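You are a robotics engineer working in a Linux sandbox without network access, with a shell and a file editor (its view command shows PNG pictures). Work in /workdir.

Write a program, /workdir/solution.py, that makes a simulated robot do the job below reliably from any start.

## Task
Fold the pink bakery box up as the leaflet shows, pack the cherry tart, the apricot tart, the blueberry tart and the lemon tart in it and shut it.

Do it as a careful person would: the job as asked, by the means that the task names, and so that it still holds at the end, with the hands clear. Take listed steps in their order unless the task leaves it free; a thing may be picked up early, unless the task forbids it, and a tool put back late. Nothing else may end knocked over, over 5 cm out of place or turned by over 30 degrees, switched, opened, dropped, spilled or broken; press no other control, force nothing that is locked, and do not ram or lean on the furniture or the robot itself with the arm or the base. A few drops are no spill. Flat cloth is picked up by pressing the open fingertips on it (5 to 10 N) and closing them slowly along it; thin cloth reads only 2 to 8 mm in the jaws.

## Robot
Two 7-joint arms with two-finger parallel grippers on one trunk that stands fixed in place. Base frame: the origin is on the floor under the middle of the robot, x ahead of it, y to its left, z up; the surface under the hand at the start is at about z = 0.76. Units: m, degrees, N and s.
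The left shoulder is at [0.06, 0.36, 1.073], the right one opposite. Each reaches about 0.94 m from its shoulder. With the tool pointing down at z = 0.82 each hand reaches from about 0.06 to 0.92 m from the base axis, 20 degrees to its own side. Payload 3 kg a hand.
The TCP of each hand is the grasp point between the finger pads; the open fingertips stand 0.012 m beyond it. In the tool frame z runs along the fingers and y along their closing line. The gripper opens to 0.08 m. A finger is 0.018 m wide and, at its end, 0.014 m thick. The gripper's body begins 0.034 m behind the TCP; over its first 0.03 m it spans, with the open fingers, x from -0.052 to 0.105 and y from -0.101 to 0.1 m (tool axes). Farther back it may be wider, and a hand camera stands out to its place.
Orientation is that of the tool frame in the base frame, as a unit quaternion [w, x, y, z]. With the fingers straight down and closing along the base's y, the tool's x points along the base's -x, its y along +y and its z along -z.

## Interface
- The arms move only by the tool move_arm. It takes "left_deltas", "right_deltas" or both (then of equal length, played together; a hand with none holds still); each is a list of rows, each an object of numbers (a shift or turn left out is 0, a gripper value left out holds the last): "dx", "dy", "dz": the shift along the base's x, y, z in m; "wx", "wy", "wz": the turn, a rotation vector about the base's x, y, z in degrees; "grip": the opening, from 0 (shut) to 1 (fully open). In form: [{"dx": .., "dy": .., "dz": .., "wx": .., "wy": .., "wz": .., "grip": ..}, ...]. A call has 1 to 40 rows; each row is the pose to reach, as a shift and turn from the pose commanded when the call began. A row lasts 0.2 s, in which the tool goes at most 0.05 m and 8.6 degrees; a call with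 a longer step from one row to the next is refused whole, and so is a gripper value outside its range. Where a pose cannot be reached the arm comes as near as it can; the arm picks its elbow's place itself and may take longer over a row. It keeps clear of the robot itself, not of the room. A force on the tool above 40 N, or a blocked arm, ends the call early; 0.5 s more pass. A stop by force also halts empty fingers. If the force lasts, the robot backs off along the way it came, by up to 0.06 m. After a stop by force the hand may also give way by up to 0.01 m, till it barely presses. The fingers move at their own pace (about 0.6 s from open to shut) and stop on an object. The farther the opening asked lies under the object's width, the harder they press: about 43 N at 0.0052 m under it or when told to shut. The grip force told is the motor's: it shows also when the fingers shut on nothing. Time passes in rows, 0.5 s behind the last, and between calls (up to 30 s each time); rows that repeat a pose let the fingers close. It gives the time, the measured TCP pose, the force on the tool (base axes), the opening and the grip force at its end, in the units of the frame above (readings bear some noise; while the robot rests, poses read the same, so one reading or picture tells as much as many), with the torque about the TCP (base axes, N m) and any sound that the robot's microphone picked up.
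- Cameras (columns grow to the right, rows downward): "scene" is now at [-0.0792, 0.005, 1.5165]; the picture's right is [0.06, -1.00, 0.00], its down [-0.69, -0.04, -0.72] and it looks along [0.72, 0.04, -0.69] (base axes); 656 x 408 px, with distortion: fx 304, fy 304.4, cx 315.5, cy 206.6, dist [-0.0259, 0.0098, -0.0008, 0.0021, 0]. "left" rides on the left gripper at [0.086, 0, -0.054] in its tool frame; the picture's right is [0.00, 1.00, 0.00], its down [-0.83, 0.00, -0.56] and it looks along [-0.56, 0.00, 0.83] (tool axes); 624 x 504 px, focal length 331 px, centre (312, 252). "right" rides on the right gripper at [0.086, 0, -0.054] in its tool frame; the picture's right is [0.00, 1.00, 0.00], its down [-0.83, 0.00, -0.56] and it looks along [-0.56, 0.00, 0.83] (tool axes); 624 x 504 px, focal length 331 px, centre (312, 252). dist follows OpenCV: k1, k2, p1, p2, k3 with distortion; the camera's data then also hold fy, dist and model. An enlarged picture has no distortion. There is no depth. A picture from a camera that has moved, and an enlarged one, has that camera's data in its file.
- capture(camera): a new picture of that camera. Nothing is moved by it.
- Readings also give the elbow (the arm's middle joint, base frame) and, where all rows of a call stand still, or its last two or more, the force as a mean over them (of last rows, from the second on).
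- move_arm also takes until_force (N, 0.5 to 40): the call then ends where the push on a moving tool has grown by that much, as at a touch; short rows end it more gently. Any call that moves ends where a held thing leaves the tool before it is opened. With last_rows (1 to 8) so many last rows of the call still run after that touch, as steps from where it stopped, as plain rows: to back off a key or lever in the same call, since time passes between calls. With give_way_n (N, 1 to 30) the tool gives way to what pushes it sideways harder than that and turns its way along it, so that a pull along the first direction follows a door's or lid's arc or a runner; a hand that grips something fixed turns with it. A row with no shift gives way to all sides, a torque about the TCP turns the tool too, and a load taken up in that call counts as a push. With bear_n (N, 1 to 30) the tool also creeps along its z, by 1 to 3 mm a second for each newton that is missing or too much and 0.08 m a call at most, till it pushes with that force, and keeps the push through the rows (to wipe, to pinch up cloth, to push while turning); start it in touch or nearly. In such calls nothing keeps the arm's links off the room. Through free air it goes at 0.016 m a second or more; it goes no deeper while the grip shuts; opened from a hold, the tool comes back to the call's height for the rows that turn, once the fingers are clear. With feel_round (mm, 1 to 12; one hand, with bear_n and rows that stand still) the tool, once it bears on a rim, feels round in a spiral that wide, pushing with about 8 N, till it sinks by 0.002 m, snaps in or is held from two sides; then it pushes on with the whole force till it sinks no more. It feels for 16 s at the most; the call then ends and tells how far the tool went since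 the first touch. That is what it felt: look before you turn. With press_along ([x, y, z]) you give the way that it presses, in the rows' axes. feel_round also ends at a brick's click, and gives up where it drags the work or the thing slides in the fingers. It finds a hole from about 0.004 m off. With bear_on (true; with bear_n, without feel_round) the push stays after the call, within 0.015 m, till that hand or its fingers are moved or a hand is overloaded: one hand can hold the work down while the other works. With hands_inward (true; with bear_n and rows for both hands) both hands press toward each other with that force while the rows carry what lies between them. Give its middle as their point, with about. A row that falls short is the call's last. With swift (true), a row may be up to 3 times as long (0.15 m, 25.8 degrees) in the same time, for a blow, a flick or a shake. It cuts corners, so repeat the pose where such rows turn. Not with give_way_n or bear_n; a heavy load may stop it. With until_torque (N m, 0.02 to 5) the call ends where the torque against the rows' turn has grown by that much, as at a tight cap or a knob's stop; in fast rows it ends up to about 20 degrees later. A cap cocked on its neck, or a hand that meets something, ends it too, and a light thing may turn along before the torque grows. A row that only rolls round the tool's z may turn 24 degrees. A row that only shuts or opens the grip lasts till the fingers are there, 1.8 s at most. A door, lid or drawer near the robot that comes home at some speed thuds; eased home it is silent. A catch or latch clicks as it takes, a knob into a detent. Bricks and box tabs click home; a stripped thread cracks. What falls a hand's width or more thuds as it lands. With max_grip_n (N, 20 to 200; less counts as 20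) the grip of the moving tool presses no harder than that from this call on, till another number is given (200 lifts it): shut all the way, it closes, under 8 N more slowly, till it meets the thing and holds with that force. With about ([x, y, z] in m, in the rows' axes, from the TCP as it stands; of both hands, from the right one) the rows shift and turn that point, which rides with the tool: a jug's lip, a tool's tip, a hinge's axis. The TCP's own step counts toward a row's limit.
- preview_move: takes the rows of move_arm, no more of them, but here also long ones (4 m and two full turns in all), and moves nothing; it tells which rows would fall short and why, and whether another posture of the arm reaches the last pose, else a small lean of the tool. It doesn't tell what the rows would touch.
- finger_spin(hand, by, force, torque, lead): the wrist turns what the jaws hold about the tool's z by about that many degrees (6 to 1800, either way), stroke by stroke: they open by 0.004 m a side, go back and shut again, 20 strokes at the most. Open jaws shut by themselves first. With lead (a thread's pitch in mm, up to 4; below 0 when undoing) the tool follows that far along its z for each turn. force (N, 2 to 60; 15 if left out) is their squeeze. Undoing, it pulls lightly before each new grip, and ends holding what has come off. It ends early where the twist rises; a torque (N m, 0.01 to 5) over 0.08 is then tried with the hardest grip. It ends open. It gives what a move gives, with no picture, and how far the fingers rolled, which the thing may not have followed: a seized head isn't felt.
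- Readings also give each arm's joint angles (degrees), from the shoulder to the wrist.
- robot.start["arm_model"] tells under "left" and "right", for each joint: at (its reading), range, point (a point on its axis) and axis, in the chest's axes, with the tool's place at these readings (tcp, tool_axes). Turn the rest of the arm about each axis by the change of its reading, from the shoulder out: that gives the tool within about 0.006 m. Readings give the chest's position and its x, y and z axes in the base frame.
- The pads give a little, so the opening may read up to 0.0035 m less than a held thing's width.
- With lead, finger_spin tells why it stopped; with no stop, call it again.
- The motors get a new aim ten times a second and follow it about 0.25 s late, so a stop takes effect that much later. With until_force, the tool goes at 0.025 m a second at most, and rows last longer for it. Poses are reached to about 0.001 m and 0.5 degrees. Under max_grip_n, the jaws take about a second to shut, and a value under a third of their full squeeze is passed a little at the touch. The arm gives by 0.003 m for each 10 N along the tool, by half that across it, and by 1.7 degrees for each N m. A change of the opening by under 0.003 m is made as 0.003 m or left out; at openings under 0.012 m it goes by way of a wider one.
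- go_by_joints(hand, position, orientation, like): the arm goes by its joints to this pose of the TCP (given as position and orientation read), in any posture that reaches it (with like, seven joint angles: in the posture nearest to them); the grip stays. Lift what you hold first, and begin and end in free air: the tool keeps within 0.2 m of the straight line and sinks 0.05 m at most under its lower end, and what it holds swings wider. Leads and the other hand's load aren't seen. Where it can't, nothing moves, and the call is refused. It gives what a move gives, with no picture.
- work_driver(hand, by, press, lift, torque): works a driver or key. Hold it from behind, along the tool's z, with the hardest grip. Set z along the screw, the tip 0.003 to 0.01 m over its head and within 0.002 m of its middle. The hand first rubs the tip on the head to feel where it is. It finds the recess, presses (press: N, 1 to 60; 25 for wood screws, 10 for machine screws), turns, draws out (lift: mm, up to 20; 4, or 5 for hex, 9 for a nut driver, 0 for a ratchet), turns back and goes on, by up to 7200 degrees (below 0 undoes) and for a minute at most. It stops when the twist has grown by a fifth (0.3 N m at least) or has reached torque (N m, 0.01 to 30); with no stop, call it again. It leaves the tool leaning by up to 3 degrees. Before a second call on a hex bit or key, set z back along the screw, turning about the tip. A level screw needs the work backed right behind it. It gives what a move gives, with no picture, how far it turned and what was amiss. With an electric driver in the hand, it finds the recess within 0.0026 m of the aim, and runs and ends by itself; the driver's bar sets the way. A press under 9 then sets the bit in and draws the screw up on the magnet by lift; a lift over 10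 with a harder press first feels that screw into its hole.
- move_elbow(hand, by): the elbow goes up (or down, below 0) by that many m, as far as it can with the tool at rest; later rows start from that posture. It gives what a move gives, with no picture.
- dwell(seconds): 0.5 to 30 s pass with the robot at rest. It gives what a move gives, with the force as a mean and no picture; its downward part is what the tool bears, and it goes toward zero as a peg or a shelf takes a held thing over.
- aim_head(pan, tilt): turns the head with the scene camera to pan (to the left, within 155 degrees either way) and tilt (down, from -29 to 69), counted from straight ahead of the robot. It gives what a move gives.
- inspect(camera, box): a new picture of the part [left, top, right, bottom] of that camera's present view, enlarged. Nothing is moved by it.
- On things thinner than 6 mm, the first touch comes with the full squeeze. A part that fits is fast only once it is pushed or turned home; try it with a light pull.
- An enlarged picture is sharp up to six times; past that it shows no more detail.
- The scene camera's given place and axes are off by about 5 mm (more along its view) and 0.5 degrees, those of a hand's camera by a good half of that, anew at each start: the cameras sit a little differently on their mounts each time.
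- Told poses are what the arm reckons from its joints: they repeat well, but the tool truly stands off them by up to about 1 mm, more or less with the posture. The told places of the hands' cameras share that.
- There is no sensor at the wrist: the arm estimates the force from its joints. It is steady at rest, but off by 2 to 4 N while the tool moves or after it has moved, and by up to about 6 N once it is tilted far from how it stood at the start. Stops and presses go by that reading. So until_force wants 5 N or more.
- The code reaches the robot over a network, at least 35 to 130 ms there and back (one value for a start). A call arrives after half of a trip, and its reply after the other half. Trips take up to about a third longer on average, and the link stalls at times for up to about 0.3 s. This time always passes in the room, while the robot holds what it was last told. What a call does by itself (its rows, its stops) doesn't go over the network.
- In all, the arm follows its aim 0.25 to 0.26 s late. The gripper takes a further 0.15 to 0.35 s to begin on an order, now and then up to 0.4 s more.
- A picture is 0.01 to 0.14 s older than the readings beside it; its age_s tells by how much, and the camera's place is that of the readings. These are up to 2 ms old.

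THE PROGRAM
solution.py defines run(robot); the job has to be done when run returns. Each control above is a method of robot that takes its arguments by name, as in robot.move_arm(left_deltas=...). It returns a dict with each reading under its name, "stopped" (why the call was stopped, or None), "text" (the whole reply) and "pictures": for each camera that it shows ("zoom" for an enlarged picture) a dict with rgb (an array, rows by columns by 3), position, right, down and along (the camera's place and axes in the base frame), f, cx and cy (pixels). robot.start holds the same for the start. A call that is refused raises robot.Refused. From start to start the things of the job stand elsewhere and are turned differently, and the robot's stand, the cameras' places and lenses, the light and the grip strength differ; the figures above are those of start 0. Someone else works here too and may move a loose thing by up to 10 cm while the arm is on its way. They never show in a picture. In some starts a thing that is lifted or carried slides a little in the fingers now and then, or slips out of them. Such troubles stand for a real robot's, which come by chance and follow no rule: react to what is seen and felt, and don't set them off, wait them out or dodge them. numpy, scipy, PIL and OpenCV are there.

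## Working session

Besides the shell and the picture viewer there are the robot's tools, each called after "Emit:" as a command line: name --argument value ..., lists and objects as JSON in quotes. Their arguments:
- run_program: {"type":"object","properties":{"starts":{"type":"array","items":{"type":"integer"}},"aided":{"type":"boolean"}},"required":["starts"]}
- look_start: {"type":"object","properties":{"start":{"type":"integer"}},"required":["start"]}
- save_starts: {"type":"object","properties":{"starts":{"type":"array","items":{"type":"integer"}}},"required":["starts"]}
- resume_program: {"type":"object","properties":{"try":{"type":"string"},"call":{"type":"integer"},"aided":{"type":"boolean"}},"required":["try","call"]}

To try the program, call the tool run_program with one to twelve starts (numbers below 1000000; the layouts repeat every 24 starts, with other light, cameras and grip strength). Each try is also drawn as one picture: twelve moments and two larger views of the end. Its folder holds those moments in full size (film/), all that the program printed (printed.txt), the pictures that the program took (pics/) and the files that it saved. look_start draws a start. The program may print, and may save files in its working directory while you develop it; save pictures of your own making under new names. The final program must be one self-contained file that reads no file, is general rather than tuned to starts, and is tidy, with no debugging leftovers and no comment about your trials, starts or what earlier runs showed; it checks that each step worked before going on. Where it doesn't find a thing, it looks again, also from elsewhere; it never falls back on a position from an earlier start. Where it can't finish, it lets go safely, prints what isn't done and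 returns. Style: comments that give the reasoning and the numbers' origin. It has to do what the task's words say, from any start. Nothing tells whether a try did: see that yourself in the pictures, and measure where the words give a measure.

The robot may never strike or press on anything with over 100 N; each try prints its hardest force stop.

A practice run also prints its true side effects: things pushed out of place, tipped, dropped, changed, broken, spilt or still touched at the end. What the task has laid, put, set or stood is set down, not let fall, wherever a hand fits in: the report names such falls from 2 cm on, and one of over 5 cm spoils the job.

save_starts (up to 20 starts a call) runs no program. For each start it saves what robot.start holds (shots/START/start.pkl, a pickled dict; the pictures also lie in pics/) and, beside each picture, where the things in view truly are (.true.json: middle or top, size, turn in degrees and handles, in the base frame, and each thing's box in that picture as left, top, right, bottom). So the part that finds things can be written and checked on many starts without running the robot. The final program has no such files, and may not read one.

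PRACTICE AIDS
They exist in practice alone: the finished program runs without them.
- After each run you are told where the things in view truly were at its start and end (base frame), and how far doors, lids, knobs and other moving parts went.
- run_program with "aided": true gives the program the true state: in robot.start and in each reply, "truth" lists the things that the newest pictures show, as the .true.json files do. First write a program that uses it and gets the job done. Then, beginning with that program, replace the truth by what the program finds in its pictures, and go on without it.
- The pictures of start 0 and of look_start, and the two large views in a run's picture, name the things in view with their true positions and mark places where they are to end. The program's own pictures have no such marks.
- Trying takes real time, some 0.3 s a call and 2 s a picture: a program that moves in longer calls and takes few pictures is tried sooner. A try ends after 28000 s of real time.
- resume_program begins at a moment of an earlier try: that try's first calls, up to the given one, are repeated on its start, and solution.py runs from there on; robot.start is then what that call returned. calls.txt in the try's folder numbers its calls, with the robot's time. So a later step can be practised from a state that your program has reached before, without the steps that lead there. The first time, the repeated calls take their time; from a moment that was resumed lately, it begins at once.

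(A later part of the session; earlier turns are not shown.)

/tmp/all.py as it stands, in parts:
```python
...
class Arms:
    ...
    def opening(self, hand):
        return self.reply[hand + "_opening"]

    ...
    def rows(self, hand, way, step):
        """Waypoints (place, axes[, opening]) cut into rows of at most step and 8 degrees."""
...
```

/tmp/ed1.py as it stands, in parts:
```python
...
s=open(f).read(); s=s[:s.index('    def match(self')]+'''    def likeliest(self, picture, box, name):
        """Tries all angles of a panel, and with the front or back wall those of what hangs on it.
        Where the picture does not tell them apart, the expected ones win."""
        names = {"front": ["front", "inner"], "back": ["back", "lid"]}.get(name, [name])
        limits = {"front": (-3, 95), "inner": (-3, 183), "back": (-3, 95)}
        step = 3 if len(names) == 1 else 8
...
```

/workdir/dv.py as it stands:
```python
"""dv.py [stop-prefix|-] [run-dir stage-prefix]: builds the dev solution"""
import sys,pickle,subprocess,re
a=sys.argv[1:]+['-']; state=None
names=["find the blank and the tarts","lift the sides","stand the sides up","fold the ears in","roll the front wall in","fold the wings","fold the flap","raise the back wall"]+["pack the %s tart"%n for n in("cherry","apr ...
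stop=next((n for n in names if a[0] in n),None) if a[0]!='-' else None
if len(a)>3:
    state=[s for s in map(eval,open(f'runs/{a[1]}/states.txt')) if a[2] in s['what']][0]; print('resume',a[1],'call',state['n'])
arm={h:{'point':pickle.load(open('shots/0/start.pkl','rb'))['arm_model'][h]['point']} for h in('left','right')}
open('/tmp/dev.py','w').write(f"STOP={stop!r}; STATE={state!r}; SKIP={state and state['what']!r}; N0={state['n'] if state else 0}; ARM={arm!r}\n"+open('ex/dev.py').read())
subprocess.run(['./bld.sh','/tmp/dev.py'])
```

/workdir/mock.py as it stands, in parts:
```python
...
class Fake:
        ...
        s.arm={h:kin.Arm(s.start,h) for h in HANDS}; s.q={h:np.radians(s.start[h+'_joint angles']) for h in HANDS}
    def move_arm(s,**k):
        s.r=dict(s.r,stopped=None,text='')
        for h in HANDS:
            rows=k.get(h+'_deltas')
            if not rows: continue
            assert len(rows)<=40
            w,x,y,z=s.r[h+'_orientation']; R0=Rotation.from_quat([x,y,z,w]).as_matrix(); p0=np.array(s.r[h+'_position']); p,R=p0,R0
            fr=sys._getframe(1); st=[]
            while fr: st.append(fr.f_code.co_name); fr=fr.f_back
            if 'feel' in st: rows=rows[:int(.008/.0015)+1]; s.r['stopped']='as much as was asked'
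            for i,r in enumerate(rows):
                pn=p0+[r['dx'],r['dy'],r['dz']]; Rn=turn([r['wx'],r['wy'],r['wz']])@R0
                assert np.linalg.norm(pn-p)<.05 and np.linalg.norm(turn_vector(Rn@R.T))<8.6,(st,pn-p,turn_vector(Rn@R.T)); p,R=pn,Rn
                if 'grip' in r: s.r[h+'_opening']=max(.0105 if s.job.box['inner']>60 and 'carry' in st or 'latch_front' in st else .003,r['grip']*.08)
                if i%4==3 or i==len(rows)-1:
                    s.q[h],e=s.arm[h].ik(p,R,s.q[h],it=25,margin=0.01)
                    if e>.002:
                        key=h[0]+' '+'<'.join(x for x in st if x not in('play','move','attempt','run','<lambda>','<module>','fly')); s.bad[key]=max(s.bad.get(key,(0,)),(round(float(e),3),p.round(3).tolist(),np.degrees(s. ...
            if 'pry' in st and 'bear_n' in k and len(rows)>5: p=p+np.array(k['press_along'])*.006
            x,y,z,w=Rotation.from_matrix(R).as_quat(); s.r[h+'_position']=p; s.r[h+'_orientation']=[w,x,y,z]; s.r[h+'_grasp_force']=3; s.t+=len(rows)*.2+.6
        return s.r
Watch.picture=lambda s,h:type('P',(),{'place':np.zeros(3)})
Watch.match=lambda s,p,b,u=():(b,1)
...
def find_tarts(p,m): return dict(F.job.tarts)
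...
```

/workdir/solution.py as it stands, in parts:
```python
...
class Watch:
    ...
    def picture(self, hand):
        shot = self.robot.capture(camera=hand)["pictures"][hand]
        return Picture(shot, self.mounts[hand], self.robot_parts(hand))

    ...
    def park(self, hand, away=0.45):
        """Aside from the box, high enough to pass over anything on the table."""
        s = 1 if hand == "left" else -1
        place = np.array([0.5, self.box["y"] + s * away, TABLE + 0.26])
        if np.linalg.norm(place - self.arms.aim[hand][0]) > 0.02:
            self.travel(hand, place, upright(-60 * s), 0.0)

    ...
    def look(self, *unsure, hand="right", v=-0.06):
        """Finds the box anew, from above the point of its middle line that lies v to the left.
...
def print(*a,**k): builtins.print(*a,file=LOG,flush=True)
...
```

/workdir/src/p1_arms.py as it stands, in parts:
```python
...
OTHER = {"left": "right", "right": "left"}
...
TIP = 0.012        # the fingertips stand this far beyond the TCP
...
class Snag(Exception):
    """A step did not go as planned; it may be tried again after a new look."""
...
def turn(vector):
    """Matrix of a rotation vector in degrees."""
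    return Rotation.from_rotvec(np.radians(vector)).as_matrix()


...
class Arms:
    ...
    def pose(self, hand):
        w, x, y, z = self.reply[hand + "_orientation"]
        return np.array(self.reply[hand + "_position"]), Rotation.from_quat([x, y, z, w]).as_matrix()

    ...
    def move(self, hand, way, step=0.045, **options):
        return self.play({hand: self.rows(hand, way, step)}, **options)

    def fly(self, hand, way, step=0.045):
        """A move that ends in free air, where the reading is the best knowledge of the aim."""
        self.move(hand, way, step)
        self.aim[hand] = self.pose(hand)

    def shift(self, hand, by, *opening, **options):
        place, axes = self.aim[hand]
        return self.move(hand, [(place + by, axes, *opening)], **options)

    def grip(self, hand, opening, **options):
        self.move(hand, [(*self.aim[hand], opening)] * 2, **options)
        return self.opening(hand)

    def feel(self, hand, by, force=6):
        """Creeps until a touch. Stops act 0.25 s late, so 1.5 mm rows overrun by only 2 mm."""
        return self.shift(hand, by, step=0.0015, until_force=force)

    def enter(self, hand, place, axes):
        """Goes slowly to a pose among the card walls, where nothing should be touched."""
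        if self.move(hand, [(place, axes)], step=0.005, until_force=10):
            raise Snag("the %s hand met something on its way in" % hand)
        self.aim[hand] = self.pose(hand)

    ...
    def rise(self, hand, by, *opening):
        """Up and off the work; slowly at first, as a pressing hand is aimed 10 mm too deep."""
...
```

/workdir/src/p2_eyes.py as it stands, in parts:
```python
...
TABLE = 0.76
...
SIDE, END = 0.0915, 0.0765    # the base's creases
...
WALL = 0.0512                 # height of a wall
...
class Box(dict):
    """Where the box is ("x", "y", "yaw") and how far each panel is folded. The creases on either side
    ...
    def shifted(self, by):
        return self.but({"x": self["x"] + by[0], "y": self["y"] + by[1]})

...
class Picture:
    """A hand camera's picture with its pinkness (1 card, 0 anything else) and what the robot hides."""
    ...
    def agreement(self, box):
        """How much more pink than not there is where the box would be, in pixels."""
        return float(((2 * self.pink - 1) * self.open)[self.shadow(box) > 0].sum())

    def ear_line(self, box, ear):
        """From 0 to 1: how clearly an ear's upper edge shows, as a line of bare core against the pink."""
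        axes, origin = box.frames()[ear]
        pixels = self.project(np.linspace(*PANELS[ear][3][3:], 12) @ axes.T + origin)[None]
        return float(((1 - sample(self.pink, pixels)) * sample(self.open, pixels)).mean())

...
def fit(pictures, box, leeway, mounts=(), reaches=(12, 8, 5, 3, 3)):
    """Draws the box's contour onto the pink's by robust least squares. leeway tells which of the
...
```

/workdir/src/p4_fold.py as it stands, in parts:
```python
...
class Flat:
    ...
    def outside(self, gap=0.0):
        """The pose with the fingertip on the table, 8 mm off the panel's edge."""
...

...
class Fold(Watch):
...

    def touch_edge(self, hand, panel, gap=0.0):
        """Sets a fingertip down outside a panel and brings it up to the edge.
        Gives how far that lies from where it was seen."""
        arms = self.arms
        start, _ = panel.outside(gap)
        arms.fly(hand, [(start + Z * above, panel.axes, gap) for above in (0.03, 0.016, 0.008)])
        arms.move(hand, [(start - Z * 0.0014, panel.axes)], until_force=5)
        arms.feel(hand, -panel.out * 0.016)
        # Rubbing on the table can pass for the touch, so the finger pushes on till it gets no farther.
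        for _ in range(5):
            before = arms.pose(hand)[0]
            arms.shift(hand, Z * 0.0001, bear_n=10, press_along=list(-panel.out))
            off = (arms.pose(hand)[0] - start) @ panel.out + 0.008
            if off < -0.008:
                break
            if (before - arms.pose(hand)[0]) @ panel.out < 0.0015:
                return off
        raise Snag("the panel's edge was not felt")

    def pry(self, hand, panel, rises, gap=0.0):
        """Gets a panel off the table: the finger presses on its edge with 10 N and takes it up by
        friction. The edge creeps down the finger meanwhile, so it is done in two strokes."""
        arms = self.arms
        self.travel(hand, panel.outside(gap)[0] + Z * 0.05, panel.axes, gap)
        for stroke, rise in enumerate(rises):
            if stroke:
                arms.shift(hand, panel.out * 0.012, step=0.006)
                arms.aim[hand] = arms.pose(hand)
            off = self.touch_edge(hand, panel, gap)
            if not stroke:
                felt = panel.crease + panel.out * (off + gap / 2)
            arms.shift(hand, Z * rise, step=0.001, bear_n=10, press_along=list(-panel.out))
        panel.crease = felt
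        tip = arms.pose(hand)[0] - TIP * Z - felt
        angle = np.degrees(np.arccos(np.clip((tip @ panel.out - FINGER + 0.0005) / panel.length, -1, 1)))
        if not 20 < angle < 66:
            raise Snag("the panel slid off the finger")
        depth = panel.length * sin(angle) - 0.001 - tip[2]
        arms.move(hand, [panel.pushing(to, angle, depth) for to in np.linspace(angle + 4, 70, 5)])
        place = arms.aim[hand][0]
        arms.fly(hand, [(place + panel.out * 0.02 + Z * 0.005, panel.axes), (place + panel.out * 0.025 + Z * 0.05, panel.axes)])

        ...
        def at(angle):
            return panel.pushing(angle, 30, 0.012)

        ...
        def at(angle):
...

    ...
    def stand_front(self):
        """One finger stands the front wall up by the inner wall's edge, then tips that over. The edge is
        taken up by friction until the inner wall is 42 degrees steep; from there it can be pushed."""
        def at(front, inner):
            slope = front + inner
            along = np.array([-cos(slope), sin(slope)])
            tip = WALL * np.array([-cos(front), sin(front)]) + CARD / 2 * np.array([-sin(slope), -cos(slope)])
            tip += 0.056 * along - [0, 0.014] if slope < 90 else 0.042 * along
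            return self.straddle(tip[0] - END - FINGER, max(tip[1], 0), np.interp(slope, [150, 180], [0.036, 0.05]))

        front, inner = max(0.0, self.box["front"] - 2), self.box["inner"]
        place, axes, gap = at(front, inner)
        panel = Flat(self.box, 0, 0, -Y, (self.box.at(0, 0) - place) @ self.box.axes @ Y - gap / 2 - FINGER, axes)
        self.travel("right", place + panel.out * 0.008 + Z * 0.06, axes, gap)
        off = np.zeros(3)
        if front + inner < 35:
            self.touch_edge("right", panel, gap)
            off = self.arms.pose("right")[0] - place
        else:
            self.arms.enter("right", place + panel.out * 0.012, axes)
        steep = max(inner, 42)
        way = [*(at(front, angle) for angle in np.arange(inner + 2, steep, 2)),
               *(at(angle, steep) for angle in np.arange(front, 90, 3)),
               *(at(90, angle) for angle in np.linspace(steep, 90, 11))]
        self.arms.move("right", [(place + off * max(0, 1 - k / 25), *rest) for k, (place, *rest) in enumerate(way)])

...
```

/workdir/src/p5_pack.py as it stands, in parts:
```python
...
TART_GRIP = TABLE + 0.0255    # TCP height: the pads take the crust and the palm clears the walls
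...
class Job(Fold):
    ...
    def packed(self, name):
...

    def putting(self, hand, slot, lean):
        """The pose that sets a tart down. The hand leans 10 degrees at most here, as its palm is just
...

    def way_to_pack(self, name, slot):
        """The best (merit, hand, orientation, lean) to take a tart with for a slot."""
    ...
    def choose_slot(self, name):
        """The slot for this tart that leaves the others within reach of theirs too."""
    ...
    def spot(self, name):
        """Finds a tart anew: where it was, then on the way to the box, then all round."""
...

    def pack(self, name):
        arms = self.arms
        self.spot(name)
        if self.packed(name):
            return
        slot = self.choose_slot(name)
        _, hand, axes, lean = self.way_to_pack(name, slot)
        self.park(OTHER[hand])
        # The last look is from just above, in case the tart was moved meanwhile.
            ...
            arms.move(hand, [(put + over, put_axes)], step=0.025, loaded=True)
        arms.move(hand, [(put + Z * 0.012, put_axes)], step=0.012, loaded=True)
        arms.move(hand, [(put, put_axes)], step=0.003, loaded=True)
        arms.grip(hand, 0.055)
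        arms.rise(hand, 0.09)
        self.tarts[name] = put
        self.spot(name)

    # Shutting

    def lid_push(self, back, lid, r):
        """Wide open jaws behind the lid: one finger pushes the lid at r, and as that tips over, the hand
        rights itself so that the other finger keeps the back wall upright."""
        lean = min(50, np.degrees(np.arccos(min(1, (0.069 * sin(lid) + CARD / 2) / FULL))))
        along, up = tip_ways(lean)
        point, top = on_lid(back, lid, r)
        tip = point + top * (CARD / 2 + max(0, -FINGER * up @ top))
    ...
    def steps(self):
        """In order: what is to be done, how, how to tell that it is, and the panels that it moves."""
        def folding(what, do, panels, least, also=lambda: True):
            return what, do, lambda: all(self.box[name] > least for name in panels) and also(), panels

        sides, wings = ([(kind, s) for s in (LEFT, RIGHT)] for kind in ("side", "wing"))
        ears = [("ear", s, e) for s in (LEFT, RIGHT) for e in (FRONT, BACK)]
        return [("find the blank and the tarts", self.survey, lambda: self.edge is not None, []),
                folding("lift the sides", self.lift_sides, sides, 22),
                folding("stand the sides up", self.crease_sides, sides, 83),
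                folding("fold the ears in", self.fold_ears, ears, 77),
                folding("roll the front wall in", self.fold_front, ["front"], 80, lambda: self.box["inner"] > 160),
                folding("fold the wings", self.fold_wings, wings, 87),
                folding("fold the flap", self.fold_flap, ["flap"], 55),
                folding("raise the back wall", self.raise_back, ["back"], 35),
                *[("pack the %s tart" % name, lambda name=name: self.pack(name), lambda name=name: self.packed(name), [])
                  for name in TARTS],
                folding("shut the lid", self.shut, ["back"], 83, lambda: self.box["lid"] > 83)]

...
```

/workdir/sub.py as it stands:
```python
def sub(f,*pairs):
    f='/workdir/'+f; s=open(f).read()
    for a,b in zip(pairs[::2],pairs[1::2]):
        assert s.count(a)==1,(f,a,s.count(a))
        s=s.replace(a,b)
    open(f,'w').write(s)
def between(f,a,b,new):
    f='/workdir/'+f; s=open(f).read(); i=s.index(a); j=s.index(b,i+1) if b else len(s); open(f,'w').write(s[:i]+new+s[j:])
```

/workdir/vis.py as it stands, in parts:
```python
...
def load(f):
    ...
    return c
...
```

```bash
cd /workdir && cat > /tmp/e1.py <<'EOF'
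from sub import *
between('src/p4_fold.py','    def touch_edge(','    def pry(','''    def touch_edge(self, hand, panel, gap=0.0, height=-0.0014):
        """Lowers a fingertip outside a panel to height (for flat card, till it bears on the table) and
        brings it up to the edge. Gives how far that lies from where it was seen."""
        arms = self.arms
        start, _ = panel.outside(gap)
        arms.fly(hand, [(start + Z * (height + above), panel.axes, gap) for above in (0.03, 0.016, 0.009)])
        arms.move(hand, [(start + Z * height, panel.axes)], step=0.0015, until_force=6)
        arms.feel(hand, -panel.out * 0.016)
        # Rubbing on the table can pass for the touch, so the finger pushes on till it gets no farther.
        for _ in range(4):
            before = arms.pose(hand)[0]
            arms.move(hand, [arms.aim[hand]] * 4, bear_n=10, press_along=list(-panel.out))
            off = (arms.pose(hand)[0] - start) @ panel.out + 0.008
            if off < -0.008:
                break
            if (before - arms.pose(hand)[0]) @ panel.out < 0.0025:
                return off
        raise Snag("the panel's edge was not felt")

''')
between('src/p4_fold.py','        for stroke, rise in enumerate(rises):','        tip = arms.pose(hand)[0] - TIP * Z - felt','''        felt = panel.crease + panel.out * (self.touch_edge(hand, panel, gap) + gap / 2)
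        arms.shift(hand, Z * rises[0], step=0.001, bear_n=10, press_along=list(-panel.out))
        arms.shift(hand, panel.out * 0.012, step=0.006)
        arms.aim[hand] = arms.pose(hand)
        self.touch_edge(hand, panel, gap, height=0.001)
        arms.shift(hand, Z * (rises[1] - 0.001), step=0.001, bear_n=10, press_along=list(-panel.out))
        panel.crease = felt
''')
sub('src/p4_fold.py','''            self.touch_edge("right", panel, gap)
            off''','''            self.touch_edge("right", panel, gap, height=max(0.002, place[2] - TIP - TABLE))
            off''')
sub('src/p2_eyes.py','''    def ear_line(''','''    def bears_out(self, box):
        """Whether no shift of the box would agree clearly better. This also works from close by,
        where too little of the contour shows for a fit."""
        shifts = [far * turn(Z * way) @ X for far in (0.012, 0.03, 0.07) for way in range(0, 360, 45)]
        return max(self.agreement(box.shifted(by)) for by in shifts) < self.agreement(box) + 2000

    def ear_line(''')
between('src/p5_pack.py','    def pack(self, name):','    # Shutting','''    def pick(self, name, hand, axes):
        """Grips a tart. The last look is from just above, in case it was moved meanwhile."""
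        arms = self.arms
        for _ in range(3):
            place = self.tarts[name] * [1, 1, 0] + Z * TART_GRIP
            arms.fly(hand, [(place + Z * 0.085, axes, 0.06)])
            seen = find_tarts(self.picture(hand), place)
            if name not in seen:
                raise Snag("the %s tart is not under the hand" % name)
            self.tarts[name] = seen[name]
            if np.linalg.norm((seen[name] - place)[:2]) < 0.006:
                break
        place = self.tarts[name] * [1, 1, 0] + Z * TART_GRIP
        arms.fly(hand, [(place + Z * 0.025, axes)])
        arms.enter(hand, place, axes)
        # The crust gives 1 mm for about 0.55 N, so 5 mm under its width hold it with 3 N; 7 N would dent it.
        # The jaws take a second to settle, and ignore changes of less than 3 mm.
        for width in (0.045, 0.044, 0.043):
            arms.grip(hand, width)
            arms.wait(1.0)
            if arms.reply[hand + "_grasp_force"] > 1.2:
                return place
            arms.grip(hand, 0.053)
        raise Snag("the %s tart was not gripped" % name)

    def bring(self, hand, way, step=0.025):
        self.arms.move(hand, way, step, loaded=True)
        if self.arms.reply[hand + "_grasp_force"] < 0.4:
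            raise Snag("the tart has slipped out of the fingers")

    def pack(self, name):
        self.spot(name)
        if self.packed(name):
            return
        slot = self.choose_slot(name)
        _, hand, axes, lean = self.way_to_pack(name, slot)
        self.park(OTHER[hand])
        place = self.pick(name, hand, axes)
        # It is carried just over the other tarts, and goes up over the wall only 60 mm before it.
        low, high = Z * 0.027, Z * (WALL + 0.008)
        put, put_axes = self.putting(hand, slot, lean)
        line = np.linspace(put, place, 60)
        gaps = (abs((line - self.box.at(0, 0)) @ self.box.axes)[:, :2] - [SIDE, END]).max(1)
        gate = line[min(np.count_nonzero(gaps < 0.06), 59)]
        self.bring(hand, [(place + Z * 0.012, axes)], step=0.006)
        self.bring(hand, [(place + low, axes), (gate + low, put_axes)])
        self.bring(hand, [(gate + high, put_axes), (put + high, put_axes)])
        if not self.picture(hand).bears_out(self.box):
            # The box is not where it was: the tart goes back, so that the hand is free to look.
            self.bring(hand, [(place + high, axes)])
            self.set_down(hand, place, axes)
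            raise Snag("the box has moved")
        self.set_down(hand, put, put_axes)
        self.tarts[name] = put
        self.spot(name)

    def set_down(self, hand, place, axes):
        self.bring(hand, [(place + Z * 0.012, axes)], step=0.012)
        self.arms.move(hand, [(place, axes)], step=0.003)
        self.arms.grip(hand, 0.055)
        self.arms.rise(hand, 0.09)

''')
sub('src/p5_pack.py','["back"], 35)','["back"], 26)')
sub('src/p1_arms.py','''    def feel(self''','''    def wait(self, seconds):
        self.reply = self.robot.dwell(seconds=seconds)

    def feel(self''')
sub('mock.py','    def move_arm(s,**k):','    def dwell(s,**k): return s.r\n    def move_arm(s,**k):',"{'place':np.zeros(3)}","{'place':np.zeros(3),'bears_out':staticmethod(lambda b:True)}")
EOF
python3 /tmp/e1.py 2>&1 || PYTHONPATH=. python3 /tmp/e1.py; ./bld.sh; cat > /tmp/t6.py <<'EOF'
exec(open('/workdir/solution.py').read())
import pickle,time
for n in (392,413,429,451,468):
    d=pickle.load(open(f'/workdir/runs/058_start0/v{n:04d}.pkl','rb')); p=Picture(d['shot'],d['mount'],d['parts']); b0=Box(d['box'])
    shifts = [far * turn(Z * way) @ X for far in (0.012, 0.03, 0.07) for way in range(0, 360, 45)]
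    f=lambda b: round(max(p.agreement(b.shifted(by)) for by in shifts)-p.agreement(b))
    t=time.time(); print(n,f(b0),round(time.time()-t,2),[[f(b0.shifted(r*turn(Z*w)@X)) for w in (0,90,180,270)] for r in(.005,.012,.03,.09)])
EOF
python3 /tmp/t6.py; python3 mock.py 0 19 | cut -c1-250
```

```text
392 -959 0.03 [[7407, 993, 663, -1830], [17120, 2787, 13447, 959], [34793, 6813, 38842, 11663], [83342, 5122, 70287, 97996]]
413 -8220 0.03 [[-3344, -500, -162, -4195], [8220, 13583, 10643, 12081], [22043, 43588, 32233, 32124], [28697, 51206, 64738, 57598]]
429 -782 0.03 [[1921, 958, 1318, -1459], [15930, 2152, 13426, 782], [44188, 6739, 32728, 22807], [57048, 9436, 76423, 70946]]
451 -892 0.03 [[1029, 726, 2722, -1391], [14821, 2075, 13827, 892], [41655, 7049, 32869, 20687], [48799, 9748, 76188, 71526]]
468 -3700 0.02 [[3254, 2155, -6092, -2176], [10074, 11522, 3700, 9746], [29646, 38258, 15830, 28525], [55339, 41916, 22590, 37276]]

## 0 [0.686, -0.222, 0.761] 2.0 edge 0.552 tray [0.694 0.313]
   drag [ 0.104 -0.237  2.   ]   carry [ 0.074 -0.257  0.   ]   carry [   0.114   -0.062 -180.   ]
      ch (-0.035, 0.034) 0.014 left 5 -50 ap (0.035, -0.028) 0.015 left 0 -50 bl (-0.035, -0.028) 0.015 left 0 -90 le (0.035, 0.034) 0.015 left 0 -90
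  t 811 cpu 4

## 19 [0.768, -0.326, 0.761] 153.0 edge 0.552 tray [ 0.746 -0.008]
   drag [  0.076  -0.286 153.   ]   carry [  0.025  -0.412 -66.575]   carry [ 0.1   -0.382 10.   ]   carry [ 0.08  -0.437  0.   ]   carry [   0.09    -0.197 -180.   ]
      ch (-0.035, 0.034) 0.013 right 0 60 ap (-0.035, -0.028) 0.013 right 0 60 bl (0.035, 0.034) 0.013 left 15 -30 le (0.035, -0.028) 0.014 left 5 -80
  t 861 cpu 5
  !! l bring<pack (0.008, [0.776, -0.058, 0.813], [27.0, 81.0, 7.0, 25.0, 2.0, 68.0, -63.0])
```

```bash
cd /workdir && cat > /tmp/e1.py <<'EOF'
from sub import *
sub('src/p2_eyes.py','(0.012, 0.03, 0.07)','(0.02, 0.05, 0.09)')
between('src/p5_pack.py','    def bring(self','    # Shutting','''    def holds_tart(self, hand):
        """Where the jaws feel nothing, they close by 3 mm more to make sure."""
        if self.arms.reply[hand + "_grasp_force"] < 0.5:
            self.arms.grip(hand, max(0.041, self.arms.opening(hand) - 0.003))
            self.arms.wait(1.0)
        return self.arms.reply[hand + "_grasp_force"] >= 0.5

    def bring(self, hand, place, axes):
        """Carries a tart to above place: just over the other tarts, and higher only near the box's walls."""
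        def raised(point, orientation, *_):
            gap = (abs((point - self.box.at(0, 0)) @ self.box.axes)[:2] - [SIDE, END]).max()
            height = TART_GRIP + np.interp(gap, [0.06, 0.1], [WALL + 0.008, 0.027])
            return np.array([*point[:2], height]), orientation

        line = [self.arms.aim[hand], *self.arms.rows(hand, [(place, axes)], 0.02)]
        self.arms.move(hand, [raised(*pose) for pose in line], step=0.025)
        if not self.holds_tart(hand):
            raise Snag("the tart has slipped out of the fingers")

    def set_down(self, hand, place, axes):
        self.arms.move(hand, [(place + Z * 0.012, axes)], step=0.012)
        if self.holds_tart(hand):
            self.arms.move(hand, [(place, axes)], step=0.003)
        self.arms.grip(hand, 0.055)
        self.arms.rise(hand, 0.09)

    def pack(self, name):
        self.spot(name)
        if self.packed(name):
            return
        slot = self.choose_slot(name)
        _, hand, axes, lean = self.way_to_pack(name, slot)
        self.park(OTHER[hand])
        place = self.pick(name, hand, axes)
        put = self.putting(hand, slot, lean)
        try:
            self.bring(hand, *put)
            if not self.picture(hand).bears_out(self.box):
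                raise Snag("the box has moved")
        except Snag:
            # A tart that is still in the jaws goes back, so that the hand is free to look.
            if self.holds_tart(hand):
                self.bring(hand, place, axes)
                self.set_down(hand, place, axes)
            raise
        self.set_down(hand, *put)
        self.tarts[name] = put[0]
        self.spot(name)

''')
EOF
PYTHONPATH=. python3 /tmp/e1.py; python3 mock.py 0 8 19 22 | cut -c1-250; python3 dv.py -
```

```text
## 0 [0.686, -0.222, 0.761] 2.0 edge 0.552 tray [0.694 0.313]
   drag [ 0.104 -0.237  2.   ]   carry [ 0.074 -0.257  0.   ]   carry [   0.114   -0.062 -180.   ]
      ch (-0.035, 0.034) 0.014 left 5 -50 ap (0.035, -0.028) 0.015 left 0 -50 bl (-0.035, -0.028) 0.015 left 0 -90 le (0.035, 0.034) 0.015 left 0 -90
  t 807 cpu 4

## 8 [0.704, -0.306, 0.761] -177.0 edge 0.552 tray [0.699 0.092]
   drag [   0.112   -0.286 -177.   ]   carry [ 0.112 -0.326  0.   ]   carry [ 0.072 -0.371  0.   ]   carry [   0.112   -0.126 -180.   ]
      ch (0.035, 0.034) 0.015 left 0 -90 ap (-0.035, -0.028) 0.014 left 5 -90 bl (0.035, -0.028) 0.015 left 0 -90 le (-0.035, 0.034) 0.013 right 0 90
  t 829 cpu 5

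## 19 [0.768, -0.326, 0.761] 153.0 edge 0.552 tray [ 0.746 -0.008]
   drag [  0.076  -0.286 153.   ]   carry [  0.025  -0.412 -66.575]   carry [ 0.1   -0.382 10.   ]   carry [ 0.08  -0.437  0.   ]   carry [   0.09    -0.197 -180.   ]
      ch (-0.035, 0.034) 0.013 right 0 60 ap (-0.035, -0.028) 0.013 right 0 60 bl (0.035, 0.034) 0.013 left 15 -30 le (0.035, -0.028) 0.014 left 5 -80
  t 854 cpu 5

## 22 [0.715, -0.387, 0.761] 19.0 edge 0.552 tray [0.734 0.099]
   drag [ 0.103 -0.317 19.   ]   carry [ 0.113 -0.347  0.   ]   carry [ 0.083 -0.347  0.   ]   carry [   0.098   -0.107 -180.   ]
      ch (-0.035, 0.034) 0.013 left 10 -40 ap (0.035, -0.028) 0.014 left 0 -40 bl (0.035, 0.034) 0.015 left 0 -90 le (-0.035, -0.028) 0.015 left 0 -90
  t 820 cpu 5
```

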